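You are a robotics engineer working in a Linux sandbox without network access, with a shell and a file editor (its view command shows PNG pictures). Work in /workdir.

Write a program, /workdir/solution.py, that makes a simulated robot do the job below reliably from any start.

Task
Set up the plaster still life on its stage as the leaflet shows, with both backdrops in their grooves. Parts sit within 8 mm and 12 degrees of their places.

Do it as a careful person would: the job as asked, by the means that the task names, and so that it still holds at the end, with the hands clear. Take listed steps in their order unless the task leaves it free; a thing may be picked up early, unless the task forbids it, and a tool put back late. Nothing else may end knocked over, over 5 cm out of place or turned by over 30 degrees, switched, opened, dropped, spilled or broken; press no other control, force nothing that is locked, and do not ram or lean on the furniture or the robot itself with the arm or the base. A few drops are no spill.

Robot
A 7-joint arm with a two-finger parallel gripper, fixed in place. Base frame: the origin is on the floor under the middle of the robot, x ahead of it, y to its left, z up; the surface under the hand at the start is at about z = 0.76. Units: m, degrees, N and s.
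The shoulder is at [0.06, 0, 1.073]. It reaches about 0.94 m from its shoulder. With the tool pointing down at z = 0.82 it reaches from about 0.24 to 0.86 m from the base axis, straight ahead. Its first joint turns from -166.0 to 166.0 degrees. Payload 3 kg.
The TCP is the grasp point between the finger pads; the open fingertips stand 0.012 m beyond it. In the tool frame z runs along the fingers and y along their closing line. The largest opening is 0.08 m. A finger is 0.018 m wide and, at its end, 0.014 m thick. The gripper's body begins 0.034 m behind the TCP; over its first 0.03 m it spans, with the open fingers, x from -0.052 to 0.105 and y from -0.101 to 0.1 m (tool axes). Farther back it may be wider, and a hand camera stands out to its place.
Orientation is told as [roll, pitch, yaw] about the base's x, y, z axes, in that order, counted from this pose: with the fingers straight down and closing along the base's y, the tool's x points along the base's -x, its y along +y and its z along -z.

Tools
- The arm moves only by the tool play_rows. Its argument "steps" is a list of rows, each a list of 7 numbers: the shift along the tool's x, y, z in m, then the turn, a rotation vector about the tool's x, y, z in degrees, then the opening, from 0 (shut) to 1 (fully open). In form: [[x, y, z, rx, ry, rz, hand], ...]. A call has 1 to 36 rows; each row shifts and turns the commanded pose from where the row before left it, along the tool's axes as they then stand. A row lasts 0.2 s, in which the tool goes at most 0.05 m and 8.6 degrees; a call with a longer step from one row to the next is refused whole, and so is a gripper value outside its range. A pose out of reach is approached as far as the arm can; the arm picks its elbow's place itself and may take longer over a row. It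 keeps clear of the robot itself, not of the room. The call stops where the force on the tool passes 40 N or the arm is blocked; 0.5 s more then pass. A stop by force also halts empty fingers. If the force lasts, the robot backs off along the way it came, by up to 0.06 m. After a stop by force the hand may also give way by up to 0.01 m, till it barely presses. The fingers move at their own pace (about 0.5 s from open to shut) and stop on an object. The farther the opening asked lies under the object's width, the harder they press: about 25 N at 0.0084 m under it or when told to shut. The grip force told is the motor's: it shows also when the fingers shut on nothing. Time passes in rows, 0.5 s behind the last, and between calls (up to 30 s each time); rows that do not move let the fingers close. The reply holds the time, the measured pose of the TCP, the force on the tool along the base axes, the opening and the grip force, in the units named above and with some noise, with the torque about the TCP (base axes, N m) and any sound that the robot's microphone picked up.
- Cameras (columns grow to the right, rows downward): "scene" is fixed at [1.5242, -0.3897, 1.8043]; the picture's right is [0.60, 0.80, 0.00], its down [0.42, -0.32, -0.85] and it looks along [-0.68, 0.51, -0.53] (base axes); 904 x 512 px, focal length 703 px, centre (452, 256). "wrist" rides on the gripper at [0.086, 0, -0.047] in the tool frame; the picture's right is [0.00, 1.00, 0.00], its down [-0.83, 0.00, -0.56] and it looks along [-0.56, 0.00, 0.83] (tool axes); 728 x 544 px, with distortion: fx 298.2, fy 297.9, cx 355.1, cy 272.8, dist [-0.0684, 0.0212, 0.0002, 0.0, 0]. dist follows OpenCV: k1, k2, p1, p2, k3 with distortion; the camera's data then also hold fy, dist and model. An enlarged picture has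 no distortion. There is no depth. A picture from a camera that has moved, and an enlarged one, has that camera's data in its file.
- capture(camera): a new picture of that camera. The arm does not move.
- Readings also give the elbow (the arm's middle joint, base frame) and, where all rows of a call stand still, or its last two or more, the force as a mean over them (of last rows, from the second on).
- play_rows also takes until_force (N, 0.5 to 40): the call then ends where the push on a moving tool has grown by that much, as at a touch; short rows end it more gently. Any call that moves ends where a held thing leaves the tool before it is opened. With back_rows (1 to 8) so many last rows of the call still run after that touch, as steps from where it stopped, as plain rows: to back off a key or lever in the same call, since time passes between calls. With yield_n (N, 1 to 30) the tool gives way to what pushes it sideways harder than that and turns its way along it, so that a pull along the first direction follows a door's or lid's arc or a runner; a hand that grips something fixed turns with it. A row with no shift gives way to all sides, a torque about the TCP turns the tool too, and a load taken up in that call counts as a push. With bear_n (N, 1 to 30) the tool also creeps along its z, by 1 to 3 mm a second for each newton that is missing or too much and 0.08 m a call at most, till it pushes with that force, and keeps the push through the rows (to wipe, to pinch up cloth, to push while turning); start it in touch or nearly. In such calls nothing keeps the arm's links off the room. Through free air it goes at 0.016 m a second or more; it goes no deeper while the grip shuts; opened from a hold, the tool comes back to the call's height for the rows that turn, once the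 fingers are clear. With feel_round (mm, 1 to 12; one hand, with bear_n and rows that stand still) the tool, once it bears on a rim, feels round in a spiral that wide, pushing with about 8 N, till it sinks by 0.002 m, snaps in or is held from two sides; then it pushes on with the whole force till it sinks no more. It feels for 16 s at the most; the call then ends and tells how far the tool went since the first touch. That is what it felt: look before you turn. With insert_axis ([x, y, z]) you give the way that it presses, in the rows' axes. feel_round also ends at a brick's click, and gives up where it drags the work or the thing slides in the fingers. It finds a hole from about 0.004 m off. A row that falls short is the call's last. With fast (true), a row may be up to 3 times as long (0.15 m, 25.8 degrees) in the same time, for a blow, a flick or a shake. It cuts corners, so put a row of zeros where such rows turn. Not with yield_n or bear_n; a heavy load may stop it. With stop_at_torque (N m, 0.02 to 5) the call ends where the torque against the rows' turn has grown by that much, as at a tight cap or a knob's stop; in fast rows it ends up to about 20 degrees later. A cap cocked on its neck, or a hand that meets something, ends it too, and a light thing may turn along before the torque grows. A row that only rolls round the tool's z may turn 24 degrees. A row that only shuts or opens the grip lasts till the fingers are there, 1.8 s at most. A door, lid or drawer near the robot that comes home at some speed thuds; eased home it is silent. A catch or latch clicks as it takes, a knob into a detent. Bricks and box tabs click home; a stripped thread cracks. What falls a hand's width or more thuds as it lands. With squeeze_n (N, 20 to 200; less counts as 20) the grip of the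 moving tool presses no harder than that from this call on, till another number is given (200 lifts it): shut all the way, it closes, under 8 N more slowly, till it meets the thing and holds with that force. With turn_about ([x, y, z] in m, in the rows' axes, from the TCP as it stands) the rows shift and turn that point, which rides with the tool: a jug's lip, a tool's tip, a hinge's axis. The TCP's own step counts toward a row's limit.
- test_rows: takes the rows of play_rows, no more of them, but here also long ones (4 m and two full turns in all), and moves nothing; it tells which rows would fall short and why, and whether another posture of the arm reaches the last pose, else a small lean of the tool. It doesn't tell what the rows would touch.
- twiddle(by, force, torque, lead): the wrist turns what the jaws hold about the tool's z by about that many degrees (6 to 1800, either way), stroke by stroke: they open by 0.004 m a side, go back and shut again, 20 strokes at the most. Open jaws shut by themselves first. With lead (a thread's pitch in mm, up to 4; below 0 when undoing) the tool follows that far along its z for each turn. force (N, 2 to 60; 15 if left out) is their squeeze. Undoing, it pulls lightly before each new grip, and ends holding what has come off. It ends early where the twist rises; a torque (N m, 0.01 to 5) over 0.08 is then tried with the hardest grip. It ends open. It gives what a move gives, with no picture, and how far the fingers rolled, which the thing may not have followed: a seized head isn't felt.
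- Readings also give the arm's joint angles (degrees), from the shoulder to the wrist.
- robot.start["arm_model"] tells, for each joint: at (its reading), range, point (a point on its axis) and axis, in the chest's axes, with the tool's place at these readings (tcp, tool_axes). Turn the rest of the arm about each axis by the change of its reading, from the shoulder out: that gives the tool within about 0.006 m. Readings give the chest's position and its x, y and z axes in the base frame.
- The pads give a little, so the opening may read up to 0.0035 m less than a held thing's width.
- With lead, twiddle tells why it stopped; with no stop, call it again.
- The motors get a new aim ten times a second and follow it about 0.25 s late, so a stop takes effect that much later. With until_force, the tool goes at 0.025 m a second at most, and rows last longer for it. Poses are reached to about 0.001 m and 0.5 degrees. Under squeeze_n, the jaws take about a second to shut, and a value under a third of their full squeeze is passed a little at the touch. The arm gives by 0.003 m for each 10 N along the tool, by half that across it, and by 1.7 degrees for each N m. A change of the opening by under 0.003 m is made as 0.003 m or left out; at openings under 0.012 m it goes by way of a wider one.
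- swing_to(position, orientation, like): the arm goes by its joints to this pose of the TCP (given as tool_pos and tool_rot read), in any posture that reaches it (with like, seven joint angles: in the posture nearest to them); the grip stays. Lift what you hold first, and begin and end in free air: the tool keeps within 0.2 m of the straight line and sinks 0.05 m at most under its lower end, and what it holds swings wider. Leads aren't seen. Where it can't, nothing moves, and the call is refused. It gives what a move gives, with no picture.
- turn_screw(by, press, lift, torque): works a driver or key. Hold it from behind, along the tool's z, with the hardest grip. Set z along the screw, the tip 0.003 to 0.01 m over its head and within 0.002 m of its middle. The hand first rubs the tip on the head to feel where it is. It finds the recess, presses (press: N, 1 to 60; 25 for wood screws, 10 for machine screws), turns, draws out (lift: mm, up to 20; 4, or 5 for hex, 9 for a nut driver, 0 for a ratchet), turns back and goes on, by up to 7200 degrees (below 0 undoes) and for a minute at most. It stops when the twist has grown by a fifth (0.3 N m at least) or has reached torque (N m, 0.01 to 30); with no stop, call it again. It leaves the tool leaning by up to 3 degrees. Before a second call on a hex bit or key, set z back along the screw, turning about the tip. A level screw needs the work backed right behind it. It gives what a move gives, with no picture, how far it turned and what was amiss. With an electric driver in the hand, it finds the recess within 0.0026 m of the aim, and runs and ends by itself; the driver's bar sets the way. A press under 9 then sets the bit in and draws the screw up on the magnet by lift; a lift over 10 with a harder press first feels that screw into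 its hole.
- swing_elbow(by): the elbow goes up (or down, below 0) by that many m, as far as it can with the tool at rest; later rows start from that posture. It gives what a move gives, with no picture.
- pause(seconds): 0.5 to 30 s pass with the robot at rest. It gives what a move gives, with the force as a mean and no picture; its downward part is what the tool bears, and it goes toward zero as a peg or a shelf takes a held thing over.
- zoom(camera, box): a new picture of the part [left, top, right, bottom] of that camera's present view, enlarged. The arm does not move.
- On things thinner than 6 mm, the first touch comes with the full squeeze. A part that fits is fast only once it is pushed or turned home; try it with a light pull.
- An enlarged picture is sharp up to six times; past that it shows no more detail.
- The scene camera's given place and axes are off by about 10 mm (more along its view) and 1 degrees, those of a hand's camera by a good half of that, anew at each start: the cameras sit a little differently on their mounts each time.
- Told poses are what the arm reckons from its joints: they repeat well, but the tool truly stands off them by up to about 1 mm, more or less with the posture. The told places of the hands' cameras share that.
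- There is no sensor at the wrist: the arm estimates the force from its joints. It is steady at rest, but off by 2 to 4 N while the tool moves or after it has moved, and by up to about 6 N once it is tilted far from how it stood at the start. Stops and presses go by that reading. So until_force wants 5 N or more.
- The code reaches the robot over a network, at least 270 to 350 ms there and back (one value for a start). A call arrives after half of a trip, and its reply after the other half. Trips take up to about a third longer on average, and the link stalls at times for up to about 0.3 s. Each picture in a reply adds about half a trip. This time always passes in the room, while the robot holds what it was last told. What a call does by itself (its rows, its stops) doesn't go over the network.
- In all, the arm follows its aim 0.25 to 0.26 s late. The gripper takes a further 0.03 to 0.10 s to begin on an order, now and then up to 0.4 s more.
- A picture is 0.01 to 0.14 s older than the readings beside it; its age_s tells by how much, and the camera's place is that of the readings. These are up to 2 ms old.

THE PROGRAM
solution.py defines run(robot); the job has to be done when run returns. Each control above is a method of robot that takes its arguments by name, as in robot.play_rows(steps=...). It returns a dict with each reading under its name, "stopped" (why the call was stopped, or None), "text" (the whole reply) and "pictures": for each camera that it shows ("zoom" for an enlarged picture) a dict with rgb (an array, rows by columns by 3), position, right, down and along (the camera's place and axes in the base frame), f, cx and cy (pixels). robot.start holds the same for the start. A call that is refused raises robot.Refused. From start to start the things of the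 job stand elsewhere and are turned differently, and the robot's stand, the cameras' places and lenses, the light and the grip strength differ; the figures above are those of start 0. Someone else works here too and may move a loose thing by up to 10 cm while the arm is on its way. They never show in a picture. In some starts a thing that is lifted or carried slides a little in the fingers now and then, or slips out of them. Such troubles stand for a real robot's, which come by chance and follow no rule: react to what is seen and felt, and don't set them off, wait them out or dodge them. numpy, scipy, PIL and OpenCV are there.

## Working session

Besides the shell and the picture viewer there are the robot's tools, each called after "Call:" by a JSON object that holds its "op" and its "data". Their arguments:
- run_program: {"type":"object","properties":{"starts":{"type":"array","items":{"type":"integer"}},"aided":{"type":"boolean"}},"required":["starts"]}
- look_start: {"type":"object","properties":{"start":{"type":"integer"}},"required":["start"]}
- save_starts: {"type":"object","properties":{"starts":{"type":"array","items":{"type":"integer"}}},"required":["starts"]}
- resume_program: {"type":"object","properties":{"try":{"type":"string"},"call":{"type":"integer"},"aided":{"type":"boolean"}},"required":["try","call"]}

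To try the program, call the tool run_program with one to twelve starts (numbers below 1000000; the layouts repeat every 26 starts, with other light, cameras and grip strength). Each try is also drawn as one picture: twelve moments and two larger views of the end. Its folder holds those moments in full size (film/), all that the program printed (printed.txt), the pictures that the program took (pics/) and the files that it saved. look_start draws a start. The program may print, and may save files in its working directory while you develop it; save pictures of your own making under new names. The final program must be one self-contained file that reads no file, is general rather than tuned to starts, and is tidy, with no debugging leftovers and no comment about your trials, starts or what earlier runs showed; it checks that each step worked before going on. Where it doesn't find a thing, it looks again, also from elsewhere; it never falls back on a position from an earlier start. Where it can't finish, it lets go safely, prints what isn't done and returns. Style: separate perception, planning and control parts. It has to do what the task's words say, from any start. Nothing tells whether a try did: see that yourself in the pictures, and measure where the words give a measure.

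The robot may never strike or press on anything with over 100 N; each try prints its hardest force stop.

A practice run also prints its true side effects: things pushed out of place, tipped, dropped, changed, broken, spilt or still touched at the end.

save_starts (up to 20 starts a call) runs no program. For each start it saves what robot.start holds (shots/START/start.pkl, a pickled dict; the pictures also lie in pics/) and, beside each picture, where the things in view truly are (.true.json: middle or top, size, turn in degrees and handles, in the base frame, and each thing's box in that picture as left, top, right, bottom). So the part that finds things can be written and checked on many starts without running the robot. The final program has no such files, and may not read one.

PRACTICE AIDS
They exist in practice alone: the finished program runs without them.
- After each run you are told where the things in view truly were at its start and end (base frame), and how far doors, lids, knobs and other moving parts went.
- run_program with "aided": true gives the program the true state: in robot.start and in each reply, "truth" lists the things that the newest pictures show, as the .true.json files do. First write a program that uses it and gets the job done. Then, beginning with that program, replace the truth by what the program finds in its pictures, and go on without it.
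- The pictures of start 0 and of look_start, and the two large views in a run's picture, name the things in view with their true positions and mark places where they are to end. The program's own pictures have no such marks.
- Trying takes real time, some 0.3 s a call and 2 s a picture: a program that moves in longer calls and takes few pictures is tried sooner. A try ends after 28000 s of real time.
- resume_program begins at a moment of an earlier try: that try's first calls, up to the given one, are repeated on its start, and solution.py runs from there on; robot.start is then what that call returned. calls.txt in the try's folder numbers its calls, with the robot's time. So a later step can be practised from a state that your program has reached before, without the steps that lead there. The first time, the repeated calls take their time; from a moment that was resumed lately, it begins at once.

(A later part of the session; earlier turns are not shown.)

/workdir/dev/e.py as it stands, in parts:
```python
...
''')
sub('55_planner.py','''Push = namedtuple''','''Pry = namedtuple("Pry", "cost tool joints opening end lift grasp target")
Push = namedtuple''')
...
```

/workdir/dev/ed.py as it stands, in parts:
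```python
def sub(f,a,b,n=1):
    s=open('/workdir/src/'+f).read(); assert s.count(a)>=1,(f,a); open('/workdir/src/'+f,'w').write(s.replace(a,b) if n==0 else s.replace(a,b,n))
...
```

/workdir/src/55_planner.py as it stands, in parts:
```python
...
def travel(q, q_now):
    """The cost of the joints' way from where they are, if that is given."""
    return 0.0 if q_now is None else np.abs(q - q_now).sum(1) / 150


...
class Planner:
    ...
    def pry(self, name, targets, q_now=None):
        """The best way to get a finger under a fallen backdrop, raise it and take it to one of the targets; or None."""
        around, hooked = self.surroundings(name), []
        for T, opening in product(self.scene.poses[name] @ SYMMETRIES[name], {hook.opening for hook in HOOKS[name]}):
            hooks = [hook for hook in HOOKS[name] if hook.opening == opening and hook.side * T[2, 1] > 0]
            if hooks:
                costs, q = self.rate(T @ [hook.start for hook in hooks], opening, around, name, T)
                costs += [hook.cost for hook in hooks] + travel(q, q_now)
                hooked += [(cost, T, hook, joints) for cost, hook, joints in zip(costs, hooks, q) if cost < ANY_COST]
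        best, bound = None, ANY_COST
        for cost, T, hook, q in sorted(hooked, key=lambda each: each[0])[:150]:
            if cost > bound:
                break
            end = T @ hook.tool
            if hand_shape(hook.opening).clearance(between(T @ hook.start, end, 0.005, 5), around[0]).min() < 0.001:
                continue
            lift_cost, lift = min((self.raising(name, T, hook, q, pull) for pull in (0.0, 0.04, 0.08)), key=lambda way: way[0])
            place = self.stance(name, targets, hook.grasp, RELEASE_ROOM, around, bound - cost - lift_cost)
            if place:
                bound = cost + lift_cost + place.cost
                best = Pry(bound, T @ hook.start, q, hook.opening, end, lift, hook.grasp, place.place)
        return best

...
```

```bash
cd /workdir; cat src/70_lookout.py src/40_kinematics.py
```

```text
# ======================================================================================
# Looking about: keeps the scene up to date
# ======================================================================================

# The support that a fit must have for the thing to count as seen.
SUPPORT = {"stage": 0.34, "board": 0.33, "leaflet": 0.22, **dict.fromkeys(BACKDROPS, 0.35), **dict.fromkeys(PARTS, 0.43)}
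STAGED_SUPPORT = {"cube": 0.3, "cone": 0.31, "tube": 0.4, "ball": 0.42, "prism": 0.42}

# How the camera leans (outward, sideways), how far off it is and how the wrist is turned.
CALIBRATION_VIEWS = ((0.9, 0.0, 0.45, 0), (0.55, 0.45, 0.36, 70), (0.5, -0.45, 0.36, -80),
                     (0.1, 0.0, 0.3, -170), (0.3, 0.4, 0.3, -120))


class Lookout:
    """Moves the camera about, and puts what it finds into the scene."""

    def __init__(self, eyes, mover):
        self.eyes, self.mover, self.camera = eyes, mover, eyes.camera
        self.navigator, self.scene = mover.navigator, mover.scene

    def points_of(self, name):
        points = SHAPES[name].points
        return apply(self.scene.poses[name], points[::len(points) // 40])

    def screens(self, *without):
        screens, held = self.scene.screens(without), self.scene.held
        return screens + SCREENS[held.name].moved(self.mover.arm.tool @ held.pose) if held else screens

    # ---------------------------------------------------------------- taking pictures

    def views_of(self, points, count, distance, border, earlier, without=(), normal=None):
        """Enlarged pictures of the points, from sides unlike the earlier lines of sight; those are added to."""
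        views, target = [], points.mean(0)
        for _ in range(count):
            sights = self.navigator.open_sights(points, distance, self.scene.screens(without), earlier, normal)
            if self.mover.face(self.camera, target, sights, distance):
                views.append(self.eyes.close(points, border))
                earlier.append(unit(target - views[-1].eye))
        if not views:
            raise NoView("there is no place to look from")
        return views

    def views_round(self, centre, radius, count, earlier):
        """Pictures of the table round a point."""
        points = np.append(centre[:2], BOARD_TOP) + np.vstack([ring(radius, 0.02, 12), ring(radius / 2, 0.02, 8)])
        views = self.views_of(points, count, 0.22 + 0.8 * radius, 0.0, earlier)
        self.note_table(views)
        return views

    def overviews(self, azimuths):
        """Wide pictures from high up, toward each of these sides in turn."""
        for azimuth in azimuths:
            target = 0.62 * turn(UP, azimuth) @ EX + TABLE * UP
            if self.mover.face(self.camera, target, self.navigator.sights_about(target, 0.25, 0), 0.66, roll=0):
                yield self.eyes.wide()

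    def note_table(self, views):
        for view in views:
            near = np.linalg.norm(TABLE_CELLS - view.eye, axis=1) < 1.0
            self.scene.bare[near] |= shows_cloth(view, TABLE_CELLS[near])
        self.scene.bare |= self.scene.solids()[1:].distance(TABLE_CELLS) < 0.002

    # ---------------------------------------------------------------- the first look

    def survey(self):
        """Finds the stage, the leaflet, the cast board and the things on it, and calibrates the camera."""
        views = []
        for view in self.overviews((75, 30, 52, 0, -45, 120, -95, 160)):
            views.append(view)
            if len(views) > 1 and self.find_layout(views):
                break
        else:
            raise Impasse("the stage, the cast board and the leaflet were not all found")
        self.calibrate()
        self.scene.put("leaflet", find_leaflet(views)[0])
        self.scene.move_base("board", find_base("board", BACKDROPS, views)[0])
        self.note_table(views)
        self.look_round(self.scene.poses["board"][:3, 3], 0.3, 4)

    def find_layout(self, views):
        """Whether the views, of a camera not yet calibrated, show the stage, the leaflet and the cast board."""
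        gauge_colours(self.camera, views[0])
        stage, _ = find_base("stage", (), views)
        support = max(best_fit(OUTLINES["stage"], stage @ jolts(0.01), [view], COARSE[1:], FREE[[0, 1, 2, 5]])[1]
                      for view in views)
        trace("overview stage", support)
        if support < SUPPORT["stage"]:
            return False
        gauge_colours_on_stage(self.camera, stage, views)
        (leaflet, leaflet_support), (board, board_support) = find_leaflet(views), find_base("board", BACKDROPS, views)
        trace("overview", leaflet_support, board_support)
        if leaflet_support < SUPPORT["leaflet"] or board_support < SUPPORT["board"] / 3:
            return False
        self.scene.poses.update(stage=stage, leaflet=leaflet, board=board)
        self.scene.poses.update({name: self.scene.slots(name)[1] for name in BACKDROPS})
        return True

    def calibrate(self):
        for _ in range(3):
            stage, views = self.scene.poses["stage"], []
            for out, side, distance, roll in CALIBRATION_VIEWS:
                sights = self.navigator.sights_about(stage[:3, 3], out, side)
                if self.mover.face(self.camera, stage[:3, 3], sights, distance, roll):
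                    views.append(self.eyes.close(self.points_of("stage"), 0.02))
            stage, support = calibrate(self.camera, stage, views)
            trace("calibration", support, len(views), self.camera.error[:3, 3] * 1000)
            if support > 0.55:
                self.scene.put("stage", stage)
                gauge_colours_on_stage(self.camera, stage, views)
                self.note_table(views)
                return
            self.camera.error = np.eye(4)
            self.scene.put("stage", find_base("stage", (), list(self.overviews((70, 45, 20))), near=stage)[0])
        raise Impasse("the camera could not be calibrated")

    # ---------------------------------------------------------------- following the things

    def plate_screens(self, name):
        """What may hide a backdrop's edges: its foot may be down in a groove."""
        return sum((BASES[base].moved(self.scene.poses[base]) for base in BASES), self.screens(name))

    def fit_loose(self, name, guesses, views):
        stage, solids = self.scene.poses["stage"], self.scene.solids([name])
        return fit_loose_backdrop(name, guesses, stage, views, self.screens(name), solids)

    def fit(self, name, views):
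        """The pose of a thing that should be near where it was, and its support as a share of what it needs."""
        T, screens, needed = self.scene.poses[name], self.screens(name), SUPPORT[name]
        if name in BASES:
            T, support = follow_base(name, T, views, screens)
        elif name in BACKDROPS and self.scene.slot_of(name) is not None:
            T, support = fit_in_slot(name, self.scene.slot_of(name), views, self.plate_screens(name))
        elif name in BACKDROPS:
            T, support = self.fit_loose(name, T @ jolts(0.006), views)
        elif self.scene.staged(name) is not None:
            T, support = follow_staged_part(name, self.scene.staged(name), views, screens)
            needed = STAGED_SUPPORT[name]
        else:
            freedom = FREE if len(views) > 1 else ON_LEVEL
            T, support = follow_part(name, T, views, screens, self.scene.solids([name]), freedom)
        return T, support / needed

    def follow(self, name, views, least=1.0):
        """Measures a thing anew; tells whether it is there, and else puts its place in doubt."""
        T, share = self.fit(name, views)
        old = self.scene.poses[name]
        trace("follow", name, len(views), share, (T - old)[:3, 3] * 1000, misplacement(name, T, old)[1] if name in PLACES else pose_gap(T, old)[1])
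        if share < least:
            self.scene.doubted.add(name)
        elif name in BASES:
            self.scene.move_base(name, T)
        else:
            self.scene.put(name, T)
        return self.scene.knows(name)

    def shows(self, name, views, least):
        return name in self.scene.poses and shown(name, self.scene.poses[name], views, self.screens(name)) > least

    def views_needed(self, name):
        """How many views' worth of its edges it takes to measure a thing."""
        if name in BACKDROPS:
            return 1.5
        bears = any(below == name and self.scene.knows(above) and self.scene.staged(above) is not None
                    for above, below in RESTS_ON.items())
        return 0.7 if bears else 1.2

    def review(self, views, names, bases=tuple(BASES)):
        """Measures the stage, the cast board and the named things, if the views show them; gives those borne out."""
        for base in bases:
            if self.shows(base, views, 0.9) and not self.follow(base, views):
                self.search_base(base)
        return [name for name in names if self.shows(name, views, self.views_needed(name)) and self.follow(name, views)]

    def confirm(self, name):
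        """Checks a thing from where the hand is, and if in doubt from elsewhere; tells whether it is where it was.

        If so, the hand ends where it began."""
        before, arm = self.scene.poses[name], self.mover.arm
        views, here = [self.eyes.close(self.points_of(name), 0.02)], Stance(0.0, arm.tool, arm.joints, None)
        least_shown, least_share = (0.3, 1.0) if name in BASES else (0.6, 0.75)
        if not self.shows(name, views, least_shown) or self.follow(name, views, least_share):
            return True
        (self.search_base if name in BASES else self.examine)(name)
        if pose_gap(before, self.scene.poses[name])[0] > 0.004:
            return False
        self.mover.go(here, 0.0)
        return True

    def examine(self, name):
        """Measures a backdrop or a part from close by, and looks for it if it isn't where it was."""
        earlier = []
        for _ in range(4):
            if name not in self.scene.poses or (name in BACKDROPS and name in self.scene.doubted):
                self.hunt(name)
            T = self.scene.poses[name]
            distance, normal = (0.36, T[:3, 1]) if name in BACKDROPS else (0.27, None)
            views = self.views_of(self.points_of(name), 2, distance, 0.07, earlier, [name], normal)
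            neighbours = [other for other in PARTS
                          if other != name and self.scene.knows(other) and self.scene.staged(other) is None]
            if name in self.review(views, [name] + neighbours):
                return
            if name in PARTS:
                self.search_parts(views, T[:3, 3], 0.12, 3)
            if not self.scene.knows(name):
                self.hunt(name)
        raise Setback(f"the {name} could not be made out")

    # ---------------------------------------------------------------- searching

    def search_base(self, base):
        """Looks for the stage or the cast board round where it was, then all over."""
        old = self.scene.poses[base]
        riders = self.scene.riders(base)
        for attempt in range(3):
            views = self.views_round(old[:3, 3], 0.26, 2 + attempt, []) if attempt < 2 else list(self.overviews((75, 40, 5)))
            standing = [name for name in riders if name in BACKDROPS]
            T, support = find_base(base, standing, views, self.screens(*riders), near=old)
            trace("search", base, support, (T - old)[:2, 3] * 1000)
            if support > 0.7 * SUPPORT[base]:
                self.scene.move_base(base, T)
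                self.follow(base, views, 0.0)
                return
        raise Impasse(f"the {base} was not found")

    def search_parts(self, views, centre, radius, extra_spots):
        """Finds in the views the parts whose places are not known."""
        held = self.scene.held.name if self.scene.held else None
        missing = {name for name in PARTS if not self.scene.knows(name) and name != held}
        if not missing:
            return
        spots = plaster_spots(views, centre, radius, self.screens(), self.scene.solids())
        for spot in spots[self.scene.table_margin(spots) > -0.02][:len(missing) + extra_spots]:
            if missing and self.scene.screens(["leaflet"]).distance(spot) > 0.005:
                name, T, support = identify_part(spot, views, self.screens(), self.scene.solids())
                trace("spot", name, support, T[:3, 3])
                if support > SUPPORT[name] + (0 if name in missing else 0.12) and name != held:
                    self.scene.put(name, T)
                    missing.discard(name)

    def search_backdrop(self, name, views, centre, radius):
        """Looks for a backdrop in both of its grooves, and then wherever it may have fallen."""
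        screens = self.plate_screens(name)
        fits = [fit_in_slot(name, slot, views, screens) for slot in self.scene.slots(name)
                if shown(name, slot, views, screens) > 1.0]
        guesses = loose_backdrop_guesses(name, views, centre, radius, screens)
        guesses = guesses[self.scene.table_margin(guesses[:, :3, 3]) > -0.03][:60]
        if len(guesses):
            T, support = self.fit_loose(name, guesses, views)
            fits.append((T, 0.8 * support))
        T, support = max(fits, key=lambda fit: fit[1], default=(None, 0.0))
        trace("loose", name, [round(f[1], 2) for f in fits], T is not None and (T[:3, 3], angle_between(T[:3, 1], UP)))
        if support > SUPPORT[name]:
            self.scene.put(name, T)

    def look_round(self, centre, radius, count, earlier=None):
        """Checks all that is round a point, and finds what is missing there."""
        views = self.views_round(centre, radius, count, [] if earlier is None else earlier)
        self.review(views, BACKDROPS)
        for name in self.scene.doubted & set(BACKDROPS):
            self.search_backdrop(name, views, centre, radius)
        self.review(views, PARTS, bases=())
        self.search_parts(views, centre, 1.2 * radius, 8)

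    def look_back(self, point):
        """After a setback with the hand at this point: checks the stage or the cast board, whichever is nearer."""
        base = min(BASES, key=lambda base: np.linalg.norm(self.scene.poses[base][:3, 3] - point))
        self.mover.arm.set_opening(FULL_OPENING)
        with suppress(NoView):
            self.look_round(self.scene.poses[base][:3, 3], 0.25, 3)

    def hunt(self, name):
        """Looks for a thing round where it was, then round the board, the stage and the leaflet."""
        board, stage, leaflet = (self.scene.poses[thing][:3, 3] for thing in ("board", "stage", "leaflet"))
        areas = [(self.scene.poses[name][:3, 3], 0.17 if name in PARTS else 0.24)] if name in self.scene.poses else []
        areas += [(stage, 0.23), (board, 0.26), ((board + stage) / 2, 0.18), (leaflet, 0.24),
                  (1.5 * board - 0.5 * stage, 0.18), (1.7 * stage - 0.7 * board, 0.26)]
        earlier = [[] for _ in areas]
        for k in list(range(len(areas))) * 2:
            with suppress(NoView):
                self.look_round(*areas[k], 3, earlier[k])
            if self.scene.knows(name):
                return
        raise Impasse(f"the {name} was not found")

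    def inspect(self):
        """Looks over the whole stage, and closely at whatever that doesn't bear out."""
        points = np.vstack([self.points_of(name) for name in PARTS])
        views = self.views_of(points, 3, 0.36, 0.09, [], PARTS)
        borne_out = self.review(views, PLACES)
        for name in PLACES:
            if name not in borne_out:
                self.examine(name)


# ======================================================================================
# Planning: the arm's kinematics
# ======================================================================================

STRETCHED_ELBOW = 32.0


def unmirrored(q):
    """Joint angles for the same posture that have the third joint within a quarter turn of zero."""
    if abs(q[2]) <= 90:
        return q
    return np.concatenate([[wrapped(q[0] + 180), -q[1], wrapped(q[2] + 180)], q[3:]])


class Kinematics:
    """Forward and inverse kinematics of the arm, for many poses at once."""

    def __init__(self, start):
        model = start["arm_model"]
        chest = pose(np.array(start["chest axes"]).T, start["chest position"])
        self.at = np.array(model["at"])
        self.low, self.high = np.array(model["range"]).T
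        self.points = apply(chest, model["point"])
        self.axes = unit(np.array(model["axis"]) @ chest[:3, :3].T)
        tool_axes = Rotation.from_matrix(np.array(model["tool_axes"]).T).as_matrix()
        self.tool = chest @ pose(tool_axes, model["tcp"])
        self.shoulder = self.points[1]
        self.cross = np.array([np.cross(np.eye(3), a) for a in self.axes])

    def outward(self, points):
        """The level direction from the shoulder to each point."""
        return unit((points - self.shoulder) * [1, 1, 0])

    def forward(self, q):
        """Tool poses, joint points and joint axes for joint angles (n, 7)."""
        angle = np.radians(np.atleast_2d(q) - self.at)
        sin, cos = np.sin(angle)[..., None, None], np.cos(angle)[..., None, None]
        turns = np.eye(3) + sin * self.cross + (1 - cos) * (self.cross @ self.cross)
        moves = pose(turns, self.points - (turns @ self.points[..., None])[..., 0])
        for i in range(1, 7):
            moves[:, i] = moves[:, i - 1] @ moves[:, i]
        points, axes = ((moves[..., :3, :3] @ vectors[..., None])[..., 0] for vectors in (self.points, self.axes))
        return moves[:, -1] @ self.tool, points + moves[..., :3, 3], axes

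    def _first_guess(self, T):
        out = T[:, :3, 3] - 0.2 * T[:, :3, 2] - self.shoulder
        q = np.tile([0.0, 20.0, 0.0, 100.0, 0.0, 60.0, 0.0], (len(T), 1))
        q[:, 0] = np.degrees(np.arctan2(out[:, 1], out[:, 0]))
        rest = np.swapaxes(self.forward(q)[0][:, :3, :3], 1, 2) @ T[:, :3, :3]
        q[:, 6] = np.degrees(np.arctan2(rest[:, 1, 0] - rest[:, 0, 1], rest[:, 0, 0] + rest[:, 1, 1]))
        return q

    def solve(self, T, guess=None):
        """Elbow-up joint angles for the poses, and the degrees to spare at the tightest joint.

        The spare is negative where a pose is out of reach."""
        T = T.reshape(-1, 4, 4)
        q = self._first_guess(T) if guess is None else np.array(np.broadcast_to(guess, (len(T), 7)))
        low, high = self.low.copy(), self.high
        low[3] = STRETCHED_ELBOW
        for step in range(16):
            now, points, axes = self.forward(q)
            spin = rotation_vector(T[:, :3, :3] @ np.swapaxes(now[:, :3, :3], 1, 2))
            error = np.hstack([T[:, :3, 3] - now[:, :3, 3], 0.3 * spin])[..., None]
            Jt = np.concatenate([np.cross(axes, now[:, None, :3, 3] - points), 0.3 * axes], 2)
            J = np.swapaxes(Jt, 1, 2)
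            wish = np.zeros((len(T), 7, 1))
            if step < 11:
                wish[:, 2, 0] = -0.5 * np.radians(q[:, 2])
            dq = wish + Jt @ np.linalg.solve(J @ Jt + 2e-4 * np.eye(6), error - J @ wish)
            dq = np.degrees(dq[..., 0])
            q += dq * np.minimum(1, 25 / np.maximum(np.abs(dq).max(1, keepdims=True), 1e-9))
            q[:, :6] = np.clip(q[:, :6], low[:6], high[:6])
        middle = (low[6] + high[6]) / 2
        if guess is None:
            q[:, 6] = middle + wrapped(q[:, 6] - middle)
        spare = np.minimum(q - low, high - q).min(1)
        miss = np.linalg.norm(error[..., 0], axis=1)
        return q, np.where(miss < 0.001, spare, -1000 * miss)
```

```bash
cd /workdir/dev; cat f4.py fallen.py wrap.py wrap_drop.py w1.py lg.py ed.py
```

```text
from fallen import *
from truth import start
import sys
done=set()
for run,call,n,T,vs,s,sc,c in cases(*sys.argv[1:]):
    if run in done: continue
    done.add(run); s.put(n,T); K=Kinematics(start(int(run.split('start')[1])%26)); P=Planner(K,s)
    t=time.time(); p=P.way_to_stage(n); t1=time.time()-t
    if p is None: print(run,n[:4],'NONE; hindrance',P.hindrance(n,Planner.way_to_stage),'t %.1f %.1f'%(t1,time.time()-t)); continue
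    if isinstance(p,Pry): print(run,n[:4],'pry cost %.1f'%p.cost,'grasp',(p.grasp.tool[:3,3]*1000).round(),'tilt %.0f'%tilt_of(p.grasp.tool),'tool tilt %.0f'%tilt_of(p.tool),'skew %.0f'%(90-angle_between(p.end[:3,2],T[:3,1]*np.sign(p.end[:3,2]@T[:3,1]))),'open',p.opening,'lift',((p.lift[-1]-p.end)[:3,3]*1000).round(),'t %.1f'%t1)
    else: print(run,n[:4],'direct %.1f'%p.cost,'t %.1f'%t1)
"""true poses of fallen backdrops, from the told centre/yaw/tilt/foot and top"""
from bench import *
from scipy.optimize import least_squares
def true_plate(t,n):
    half=BACKDROPS[n].half; c=np.array(t['centre']); out=[]
    for a in np.arange(-90,91,1.0):
        R=turn(UP,t['yaw'])@turn(EY,a)@turn(EX,np.arange(-180,180,1.0))
        e=np.abs(np.abs(R[:,2])@half-(t['foot_top_z'][1]-t['foot_top_z'][0])/2)*300+np.abs(np.degrees(np.arccos(np.clip(R[:,2,2],-1,1)))-t['tilt'])
        out+=[(x,r) for x,r in zip(e,R) if x<1.5]
    out.sort(key=lambda x:x[0]); keep=[]
    for x,r in out:
        if all(pose_gap(pose(r),pose(k))[1]>3 for k in keep): keep.append(r)
    return pose(np.array(keep),c) if keep else np.zeros((0,4,4))
def cases(*pats):
  for pat in pats:
    for run,who,es,b in sets(pat):
        if who[:2]!=('views_of','views_round') or len(es)<3: continue
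        s=scene(es[0],b); th=truths(es)
        for n in s.doubted&set(BACKDROPS):
            if n not in th: continue
            vs=views(es); g=true_plate(th[n],n); sc=sum((BASES[x].moved(s.poses[x]) for x in BASES),s.screens([n]))
            if not len(g): print(run,'no true pose',th[n]); continue
            T=g[np.argmax(edge_support(OUTLINES[n],g,vs,0.003,sc))]
            V=vs[0].pose; c=V[:3,3]+V[:3,2]*(BOARD_TOP-V[2,3])/V[2,2]
            if np.linalg.norm((c-T[:3,3])[:2])<0.25: yield run,es[-1]['call'],n,T,vs,s,sc,c
if __name__=='__main__':
    import sys
    for run,call,n,T,vs,s,sc,c in cases(*sys.argv[1:]):
        F,sup=fit_loose_backdrop(n,T[None],s.poses['stage'],vs,s.screens([n]),s.solids([n])); p=apply(T,face_points(n)); col=[]
        for v in vs:
            k=v.sees(p,sc); _,w,l=v.colour_terms()
            col.append('%d: %.2f/%.2f±%.2f'%(k.sum(),np.median(v.sample(w,p)[k])-v.camera.neutral,np.median(v.sample(l,p)[k])/v.camera.level,np.std(np.log(v.sample(l,p)[k]+1))) if k.any() else '-')
        print(run,call,n[:4],'sup %.2f edge %.2f shown %.1f'%(sup,edge_support(OUTLINES[n],F,vs,0.001,s.screens([n]))[0],shown(n,F,vs,s.screens([n]))),'gap %.4f %.1f'%pose_gap(F,T),'slope %.0f'%min(angle_between(T[:3,1],UP),angle_between(T[:3,1],-UP)),col)


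import inspect as _inspect, traceback as _tb
_LOG=[]; _STATE={'t':0,'calls':0}
def _fmt(x):
    if isinstance(x,np.ndarray): return np.array2string(x,precision=3 if np.abs(x).max()<1.5 else 1,suppress_small=True,separator=',').replace(' ','')
    if isinstance(x,(float,np.floating)): return '%.3g'%x
    if isinstance(x,tuple): return '('+','.join(map(_fmt,x))+')'
    return str(x)[:90]
def trace(*a): _STATE['f'].write('%4d %4.0fs '%(_STATE['calls'],_STATE['t'])+' '.join(map(_fmt,a))+'\n'); _STATE['f'].flush()
class _Proxy:
    def __init__(s,r): s.r=r; s.start=r.start; s.Refused=r.Refused
    def __getattr__(s,n):
        def call(**kw):
            rep=getattr(s.r,n)(**kw); _STATE['calls']+=1; _STATE['t']=rep.get('time_s',_STATE['t']); job=_STATE['job']
            if n not in('capture','zoom') and 'joint angles' in rep: _STATE['j'].write('%d %s %s\n'%(_STATE['calls'],np.round(rep['joint angles']).astype(int).tolist(),rep['tool_pos'])); _STATE['j'].flush()
            if n in('capture','zoom'):
                _LOG.append(dict(call=_STATE['calls'],who=[f.function for f in _inspect.stack(0)[1:7]],tool=job.arm.tool,opening=job.arm.opening,truth=rep.get('truth'),
                    poses=dict(job.scene.poses),held=job.scene.held and tuple(job.scene.held)[:2],doubted=set(job.scene.doubted),camera=dict(job.lookout.camera.__dict__)))
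            elif rep.get('stopped') and 'as much as was asked' not in rep['stopped']: trace('STOP',rep['stopped'])
            return rep
        return call
_Job=Job; _run=run
class Job(_Job):
    def __init__(s,robot): _STATE['job']=s; super().__init__(robot)
_print=print
def print(*a): _print(*a); trace('PRINT',*a)
def run(robot):
    _STATE['f']=open('trace.txt','w'); _STATE['j']=open('joints.txt','w'); t0=time.time()
    try: _run(_Proxy(robot))
    except Exception: _STATE['f'].write(_tb.format_exc()); raise
    finally:
        trace('real',time.time()-t0,'cpu',time.process_time()); pickle.dump((_LOG,_STATE['job'].scene.bare),open('log.pkl','wb'))

def _arm_drop(self, names, rng, seen=set()):
    """the first carry of each named thing loses it"""
    arm=self.arm; play=arm.play
    def dropping(poses,**o):
        h=self.scene.held
        if h and h.name in names and h.name not in seen and len(poses)>12 and not o and _inspect.stack(0)[3].function=='_try_to_go':
            seen.add(h.name); k=int(rng.integers(1,len(poses)-2)); play(poses[:k])
            trace('DROP',h.name,k,len(poses),arm.tool[:3,3]); arm.hand=(arm.opening+0.008)/0.08
            play(poses[k:k+2]); arm.set_opening(0.0)
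            return 'dropped by the drill'
        return play(poses,**o)
    arm.play=dropping
def _seed(self): return np.random.default_rng(int(abs(self.arm.reply['arm_model']['tcp'][0])*1e6+self.lookout.camera.f*1000)%100000+SALT)
SALT=1
def _drill(self):
    rng=_seed(self); name=list(BACKDROPS)[int(rng.random()<0.5)]; _arm_drop(self,[name],rng)
    self.lookout.survey(); self.bring_stage_near()
    for n in BACKDROPS:
        try: self.move(n,Planner.way_to_stage)
        except Setback as s:
            print('Setback',s); p=self.arm.tool[:3,3]; self.hands.let_go(); self.arm.set_opening(0.08)
            self.lookout.look_round(p,0.25,3)
            return
Job.run=_drill
from k import *
from pics import picture
import glob,os
NAMES={'plaster cube':'cube','plaster tube':'tube','plaster cone':'cone','plaster ball':'ball','plaster prism':'prism','wide backdrop':'wide backdrop','narrow backdrop':'narrow backdrop','still-life stage':'stage','cast board':'board','still-life leaflet':'leaflet'}
def load(run):
    d=glob.glob(f'/workdir/runs/{run}*')[0] if not os.path.isdir(f'/workdir/runs/{run}') else f'/workdir/runs/{run}'
    L,bare=pickle.load(open(d+'/log.pkl','rb'))
    fs=sorted((f for f in glob.glob(d+'/pics/*.png') if not os.path.basename(f).startswith('000_')),key=lambda f:int(os.path.basename(f).split('_')[0]))
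    assert len(fs)==len(L),(len(fs),len(L))
    for e,f in zip(L,fs): e['file']=f
    return L,bare
def things(e):
    t=e['truth'] or []
    if isinstance(t,dict): t=[x for v in t.values() for x in (v if isinstance(v,list) else [])]
    return {NAMES.get(x['name'],x['name']):x for x in t if isinstance(x,dict) and 'name' in x}
def view(e,camera=None):
    if camera is None:
        camera=Camera.__new__(Camera); camera.__dict__.update(e['camera'])
    return View(picture(e['file']),camera,e['tool'],e['opening'])
def scene(e,bare=None):
    s=Scene(); s.poses=dict(e['poses']); s.held=e['held'] and Held(*(tuple(e['held'])+(None,))[:3]); s.doubted=set(e.get('doubted',()))
    if bare is not None: s.bare=bare
    return s
def sub(f,a,b,n=1):
    s=open('/workdir/src/'+f).read(); assert s.count(a)>=1,(f,a); open('/workdir/src/'+f,'w').write(s.replace(a,b) if n==0 else s.replace(a,b,n))
def cut(f,a,b,new):
    s=open('/workdir/src/'+f).read(); i=s.index(a); j=s.index(b,i); open('/workdir/src/'+f,'w').write(s[:i]+new+s[j:])
```

```bash
cd /workdir/dev; python - <<'E'
from ed import *
sub('55_planner.py',"costs += [hook.cost for hook in hooks] + travel(q, q_now)","costs += np.array([hook.cost for hook in hooks]) + travel(q, q_now)")
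E
sh mk.sh; time python f4.py 024 023_start14
```

```text
024_start52 narr pry cost 3.2 grasp [-44.   0.  59.] tilt 25 tool tilt 48 skew 35 open 0.04 lift [ 32.  45. 114.] t 2.9
024_start53 wide NONE; hindrance None t 0.7 1.3
024_start54 wide pry cost 15.5 grasp [104.   0. -13.] tilt 62 tool tilt 25 skew 62 open 0.044 lift [  81. -100.  191.] t 2.2
024_start55 wide NONE; hindrance ball t 0.7 1.9
024_start56 wide pry cost 4.4 grasp [84.  0. 67.] tilt 0 tool tilt 46 skew 45 open 0.036000000000000004 lift [-29.  20. 127.] t 3.0
024_start58 wide direct 0.6 t 0.2
024_start59 wide pry cost 10.6 grasp [97.  0. 68.] tilt 60 tool tilt 26 skew 62 open 0.052000000000000005 lift [ 118. -118.  202.] t 2.3
024_start60 wide direct 0.4 t 0.1
024_start61 narr pry cost 3.3 grasp [-38.   0.  59.] tilt 25 tool tilt 34 skew 35 open 0.04 lift [ 31. -33.  96.] t 4.0
024_start62 wide direct 1.4 t 1.9
024_start63 narr pry cost 11.3 grasp [49.  0. 75.] tilt 0 tool tilt 28 skew 62 open 0.036000000000000004 lift [-12.  60. 159.] t 0.8
024_start64 wide direct 0.2 t 0.1
023_start14 wide pry cost 7.4 grasp [ 0.  0. 72.] tilt 0 tool tilt 21 skew 62 open 0.04 lift [ 20.  69. 149.] t 0.9
real	0m38.195s
user	0m37.250s
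sys	0m0.985s
```

```bash
cd /workdir; cat src/20_vision.py
```

```text
# ======================================================================================
# Perception: pictures, and fitting the edges of a known shape to them
# ======================================================================================

def ramp(x, zero, one):
    return np.clip((x - zero) / (one - zero), 0, 1)


def told_pose(picture):
    axes = np.stack([picture["right"], picture["down"], picture["along"]], 1)
    return pose(Rotation.from_matrix(axes).as_matrix(), picture["position"])


class Camera:
    """What is learnt about the hand camera.

    Its told poses are the tool's pose times the mount, plus a shift in base axes; truly it sits off
    the mount by the error. Neutral is the warmth of white, level the brightness of the stage."""

    def __init__(self, picture, tool):
        told = told_pose(picture)
        self.mount = pose(tool[:3, :3].T @ told[:3, :3], CAMERA_PLACE)
        self.shift = told[:3, 3] - apply(tool, CAMERA_PLACE)
        self.error = np.eye(4)
        self.neutral, self.level = 0.1, 70.0
        self.f, self.centre = picture["f"], np.array([picture["cx"], picture["cy"]])
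        self.size = np.array(picture["rgb"].shape[1::-1])

    def learn_mount(self, views):
        """Tells the mount from the shift, given views with the tool turned in different ways."""
        A = np.vstack([np.hstack([v.tool[:3, :3], np.eye(3)]) for v in views] + [0.3 * np.eye(3, 6)])
        b = np.concatenate([v.told[:3, 3] - v.tool[:3, 3] for v in views] + [0.3 * CAMERA_PLACE])
        place, self.shift = np.split(np.linalg.lstsq(A, b, rcond=None)[0], 2)
        spin = Rotation.from_matrix([v.tool[:3, :3].T @ v.told[:3, :3] for v in views]).mean()
        self.mount = pose(spin.as_matrix(), place)


class View:
    """One picture of the hand camera, freed of distortion, with the hand masked out."""

    def __init__(self, picture, camera, tool, opening):
        self.camera, self.tool = camera, tool
        self.f, self.centre = picture["f"], np.array([picture["cx"], picture["cy"]])
        self.told = told_pose(picture)
        rgb = picture["rgb"]
        if np.any(picture.get("dist", 0)):
            ideal = np.array([[self.f, 0, self.centre[0]], [0, self.f, self.centre[1]], [0, 0, 1]])
            real = ideal.copy()
            real[1, 1] = picture.get("fy", self.f)
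            rgb = cv2.undistort(rgb, real, np.asarray(picture["dist"], float), None, ideal)
        self.rgb = rgb
        self.clear = self._outside_hand(opening)
        self._layers = {}

    @property
    def pose(self):
        return shifted(self.told, -self.camera.shift) @ self.camera.error

    @property
    def tool_then(self):
        """The tool's pose at the moment of the picture."""
        return shifted(self.told, -self.camera.shift) @ inverse(self.camera.mount)

    @property
    def eye(self):
        return self.pose[:3, 3]

    def project(self, points):
        T = self.pose
        local = (points - T[:3, 3]) @ T[:3, :3]
        return self.centre + self.f * local[..., :2] / np.maximum(local[..., 2:], 1e-3)

    def _outside_hand(self, opening):
        mask = np.ones(self.rgb.shape[:2], np.uint8)
        blocks = hand_blocks(opening)
        for k in range(BLOCKS_IN_VIEW):
            corners = apply(self.tool @ blocks.poses[k], CORNERS * (blocks.halves[k] + 0.002))
            pixels = np.clip(self.project(corners), -20000, 20000).astype(np.int32)
            cv2.fillConvexPoly(mask, cv2.convexHull(pixels), 0)
        return mask

    def colour_terms(self):
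        """Smoothed picture, its warmth (log of red over blue) and its brightness."""
        smooth = cv2.GaussianBlur(self.rgb.astype(np.float32), (0, 0), 0.7)
        return smooth, np.log((smooth[..., 0] + 6) / (smooth[..., 2] + 6)), smooth.mean(2)

    def layer(self, material):
        """Red, green, blue and how much each pixel looks like the material."""
        key = (material, self.camera.neutral)
        if key not in self._layers:
            smooth, warmth, light = self.colour_terms()
            likeness = MATERIALS[material](warmth - self.camera.neutral, light / self.camera.level)
            if len(self._layers) > 3:
                self._layers.pop(next(iter(self._layers)))
            self._layers[key] = np.dstack([smooth, likeness]).astype(np.float32)
        return self._layers[key]

    def patches(self, material):
        """Numbers, from 1 up, the patches that have the material's colour and no edge across them; the rest is 0."""
        layer = self.layer(material)
        light = cv2.GaussianBlur(np.log(layer[..., :3].mean(2) + 10), (0, 0), 1.0)
        plain = (cv2.morphologyEx(light, cv2.MORPH_GRADIENT, np.ones((3, 3))) < 0.06) & (layer[..., 3] > 0.5)
        return cv2.connectedComponents(plain * self.clear, connectivity=4)[1].astype(np.float32)

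    def sample(self, image, points, blend=cv2.INTER_LINEAR):
        """The image's values where the points appear; zero outside of it."""
        pixels = self.project(points).reshape(-1, 2).astype(np.float32)
        padded = np.zeros((len(pixels) // 1024 + 1, 1024, 2), np.float32)
        padded.reshape(-1, 2)[:len(pixels)] = pixels
        values = cv2.remap(image, padded, None, blend)
        return values.reshape((-1,) + image.shape[2:])[:len(pixels)].reshape(points.shape[:-1] + image.shape[2:])

    def sees(self, points, screens=None):
        """Which points lie in the picture, behind neither the hand nor any of the screens."""
        seen = self.sample(self.clear, points) > 0
        if screens is not None:
            seen &= ~screens.crossed(self.eye, points)
        return seen

    def likeness(self, material, points):
        return self.sample(self.layer(material), points)[..., 3]


def printed(warm, light):
    """Colourless and full of fine detail."""
    plain = ramp(np.abs(warm), 0.35, 0.2)
    detail = np.abs(light - cv2.GaussianBlur(light, (0, 0), 2.5)) * cv2.erode(plain, np.ones((5, 5)))
    return plain * ramp(cv2.GaussianBlur(detail, (0, 0), 6), 0.03, 0.08)


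def plaster(warm, light):
    """Light and colourless; in the shade it is dimmer and a little warmer."""
    bright = ramp(light * np.exp(3.5 * np.clip(warm, -0.15, 0.12)), 0.85, 1.1)
    return bright * ramp(warm, 0.31, 0.2) * ramp(warm, -0.3, -0.2)


def shaded_plaster(warm, light):
    """Between the backdrops, plaster may be as dim as they are."""
    return np.maximum(plaster(warm, light), 0.7 * ramp(warm, 0.4, 0.28) * ramp(warm, -0.3, -0.2) * ramp(light, 0.3, 0.5))


def unshaded(warm, light):
    """The warmth that a dark surface would have outside of the shade."""
    return warm + 0.2 * np.log(np.clip(light, 0.3, 1.0))


MATERIALS = {
    "print": printed,
    "cloth": lambda warm, light: ramp(warm, 0.6, 0.9),
    "wood": lambda warm, light: ramp(warm, 0.14, 0.26) * ramp(warm, 0.8, 0.6),
    "plaster": plaster,
    "shaded plaster": shaded_plaster,
    "lit plaster": lambda warm, light: plaster(warm, light) * (0.4 + 0.6 * ramp(light, 1.2, 1.7)),
    "slate": lambda warm, light: ramp(unshaded(warm, light), 0.15, 0) * ramp(warm, -0.5, -0.35) * ramp(light, 1.7, 1.3),
    "navy": lambda warm, light: ramp(warm, -0.2, -0.33),
    "grey": lambda warm, light: ramp(unshaded(warm, light), 0.28, 0.16) * ramp(warm, -0.32, -0.2) * ramp(light, 2.3, 1.9),
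    "paper": lambda warm, light: ramp(warm, 0.3, 0.18) * ramp(warm, -0.3, -0.15) * ramp(light, 0.9, 1.3),
}

SMOOTH, SHARP, PAINTED = range(3)


class Outline:
    """Points along a shape's edges, each with its direction and the normals of its two faces.

    For a painted edge the second normal points from its light side to its dark side."""

    def __init__(self, material, spacing):
        self.material, self.spacing = material, spacing
        self.rows = np.zeros((0, 14))

    def add_edge(self, a, b, normal, other, kind):
        a, b = np.asarray(a, float), np.asarray(b, float)
        length = np.linalg.norm(b - a)
        n = max(1, int(round(length / self.spacing)))
        points = a + (np.arange(n)[:, None] + 0.5) / n * (b - a)
        rest = np.concatenate([unit(b - a), normal, other, [length / n, kind]])
        self.rows = np.vstack([self.rows, np.hstack([points, np.tile(rest, (n, 1))])])

    def add_solid(self, vertices, creases=True):
        """A convex body; without creases, only its silhouette counts."""
        hull = ConvexHull(vertices)
        normals = hull.equations[:, :3]
        for i, neighbours in enumerate(hull.neighbors):
            for k, j in enumerate(neighbours):
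                bend = angle_between(normals[i], normals[j])
                if i < j and bend > 0.5:
                    a, b = vertices[np.delete(hull.simplices[i], k)]
                    self.add_edge(a, b, normals[i], normals[j], SHARP if creases and bend > 25 else SMOOTH)
        return self

    def add_patch(self, corners, normal, dark):
        """A flat polygon that is darker, or lighter, than what lies round it."""
        for a, b in zip(corners, np.roll(corners, -1, 0)):
            out = unit(np.cross(b - a, normal))
            out *= np.sign(out @ (a - corners.mean(0)))
            self.add_edge(a, b, normal, -out if dark else out, PAINTED)
        return self

    def visible(self, T, eye):
        """The edge points that show from the eye, for a stack of poses.

        Gives each one's pose number, place, normal across the line of sight, length and kind;
        points on the silhouette count as SMOOTH."""
        rows, kind = self.rows, self.rows[:, 13]
        sight = apply(inverse(T), eye)[:, None] - rows[:, :3]
        front = np.sum(sight * rows[:, 6:9], -1) > 0
        other = np.sum(sight * rows[:, 9:12], -1) > 0
        rim = (front != other) & (kind != PAINTED)
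        k, i = np.nonzero(rim | (front & ((kind == PAINTED) | (other & (kind == SHARP)))))
        across = np.cross(rows[i, 3:6], unit(sight[k, i]))
        length = rows[i, 12] * np.linalg.norm(across, axis=1)
        out = rows[i, 9:12] + rows[i, 6:9] * (kind[i, None] != PAINTED)
        across = unit(across) * np.where(np.sum(across * out, 1, keepdims=True) < 0, -1, 1)
        R = T[k, :3, :3]
        return (k, np.einsum("nij,nj->ni", R, rows[i, :3]) + T[k, :3, 3], np.einsum("nij,nj->ni", R, across),
                length, np.where(rim[k, i], SMOOTH, kind[i]))


class BallOutline:
    """The silhouette of a ball."""

    def __init__(self, material, radius):
        self.material, self.radius, self.circle = material, radius, ring(1.0, 0.0, 40)

    def visible(self, T, eye):
        sight = eye - T[:, :3, 3]
        sin = self.radius / np.linalg.norm(sight, axis=1)[:, None, None]
        frame = pose(axes_from_z(sight, [0.6, 0.8, 0.0]))
        normals = (apply(frame, self.circle) * np.sqrt(1 - np.minimum(sin, 1) ** 2) + sin * unit(sight)[:, None])
        k = np.repeat(np.arange(len(T)), len(self.circle))
        normals = normals.reshape(-1, 3)
        length = np.full(len(k), 2 * np.pi * self.radius / len(self.circle))
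        return k, T[k, :3, 3] + self.radius * normals, normals, length, np.full(len(k), SMOOTH)


Matches = namedtuple("Matches", "pose_number point normal length offset strength")


def match_edges(view, outline, T, reach, screens=None):
    """For each visible edge point, how far across it the picture shows that edge, and how clearly."""
    found = outline.visible(T, view.eye)
    seen = view.sees(found[1], screens)
    k, points, normals, length, kind = (a[seen] for a in found)
    if len(k) == 0:
        return Matches(k, points, normals, length, length, length)
    pixel = np.median((points - view.eye) @ view.pose[:3, 2]) / view.f
    step = max(reach / 8, 0.8 * pixel)
    n = max(2, int(np.ceil(reach / step)))
    offsets = np.arange(-n - 3, n + 4) * step
    profile = view.sample(view.layer(outline.material), points[:, None] + offsets[:, None] * normals[:, None])
    colour, likeness = profile[..., :3], profile[..., 3]
    drop = colour[:, 1:-3] - colour[:, 3:-1]
    change = np.sqrt(np.einsum("nkc,nkc->nk", drop, drop) / 3)
    painted = kind == PAINTED
    change[painted] = np.maximum(drop[painted].mean(2), 0)
    left, middle, right = change[:, :-2], change[:, 1:-1], change[:, 2:]
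    contrast = middle / (colour[:, 3:-3, 1] + 25)
    inside, outside = likeness[:, :-6], likeness[:, 6:]
    fits = np.where((kind == SMOOTH)[:, None], inside * (1 - 0.25 * outside), 0.8 * np.minimum(inside, outside))
    fits[painted] = 1
    strength = fits * contrast ** 2 / (contrast ** 2 + 0.005) * ((middle >= left) & (middle > right))
    liking = strength * np.sqrt(np.minimum(contrast, 0.4)) * np.exp(-(offsets[3:-3] / (n * step)) ** 2)
    best = (np.arange(len(k)), liking.argmax(1))
    bend = np.minimum(left[best] - 2 * middle[best] + right[best], -1e-6)
    offset = offsets[3:-3][best[1]] + step * np.clip(0.5 * (left[best] - right[best]) / bend, -0.5, 0.5)
    return Matches(k, points, normals, length, offset, strength[best])


FREE = np.eye(6)
ON_LEVEL = FREE[[0, 1, 5]]


def fit_poses(outlines, T, views, reaches, freedom=FREE, screens=None):
    """Moves each of a stack of poses till the edges of a thing's outlines lie on those in the views.

    The rows of freedom are the shifts and turns (base axes, about the shape's middle) allowed."""
    T = np.array(T).reshape(-1, 4, 4)
    damping = freedom @ np.diag([1e-3] * 3 + [2e-6] * 3) @ freedom.T
    for reach in reaches:
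        each = [match_edges(view, outline, T, reach, screens) for view in views for outline in outlines]
        m = Matches(*map(np.concatenate, zip(*each)))
        k = m.pose_number
        J = np.hstack([m.normal, np.cross(m.point - T[k, :3, 3], m.normal)]) @ freedom.T
        summing = csr_matrix((m.length * m.strength, (k, np.arange(len(k)))), (len(T), len(k)))
        move = np.zeros((len(T), len(freedom)))
        for scale in (0.6 * reach, 0.3 * reach, 0.2 * reach):
            miss = m.offset - np.sum(J * move[k], 1)
            Jw = J / (1 + (miss[:, None] / scale) ** 2)
            normal = summing @ (Jw[:, :, None] * J[:, None]).reshape(len(k), len(freedom) ** 2)
            right = summing @ (Jw * m.offset[:, None])
            move = np.linalg.solve(normal.reshape(-1, *damping.shape) + damping, right[..., None])[..., 0]
        move = move @ freedom
        T = pose(Rotation.from_rotvec(move[:, 3:]).as_matrix() @ T[:, :3, :3], T[:, :3, 3] + move[:, :3])
    return T


def edge_support(outlines, T, views, tolerance=0.001, screens=None):
    """For each pose, the share (0 to 1) of the thing's visible edges that the views bear out."""
    T = np.reshape(T, (-1, 4, 4))
    borne, total = np.zeros(len(T)), np.full(len(T), 0.02)
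    for view, outline in product(views, outlines):
        slack = max(tolerance, np.linalg.norm(T[0, :3, 3] - view.eye) / view.f)
        m = match_edges(view, outline, T, 2 * slack, screens)
        borne += np.bincount(m.pose_number, m.length * m.strength * np.exp(-0.5 * (m.offset / slack) ** 2), len(T))
        total += np.bincount(m.pose_number, m.length, len(T))
    return borne / total


def best_fit(outlines, T, views, reaches, freedom=FREE, screens=None):
    """Fits many first guesses, dropping the worse ones on the way; gives the best and its support."""
    T = np.reshape(T, (-1, 4, 4))
    for i in range(0, len(reaches), 2):
        T = fit_poses(outlines, T, views, reaches[i:i + 2], freedom, screens)
        tolerance = max(0.001, reaches[i:i + 2][-1] / 4)
        support = edge_support(outlines, T, views, tolerance, screens)
        order = np.argsort(-support)
        T = T[order[:max(2, len(T) // 3)]]
    return T[0], support[order[0]]
```

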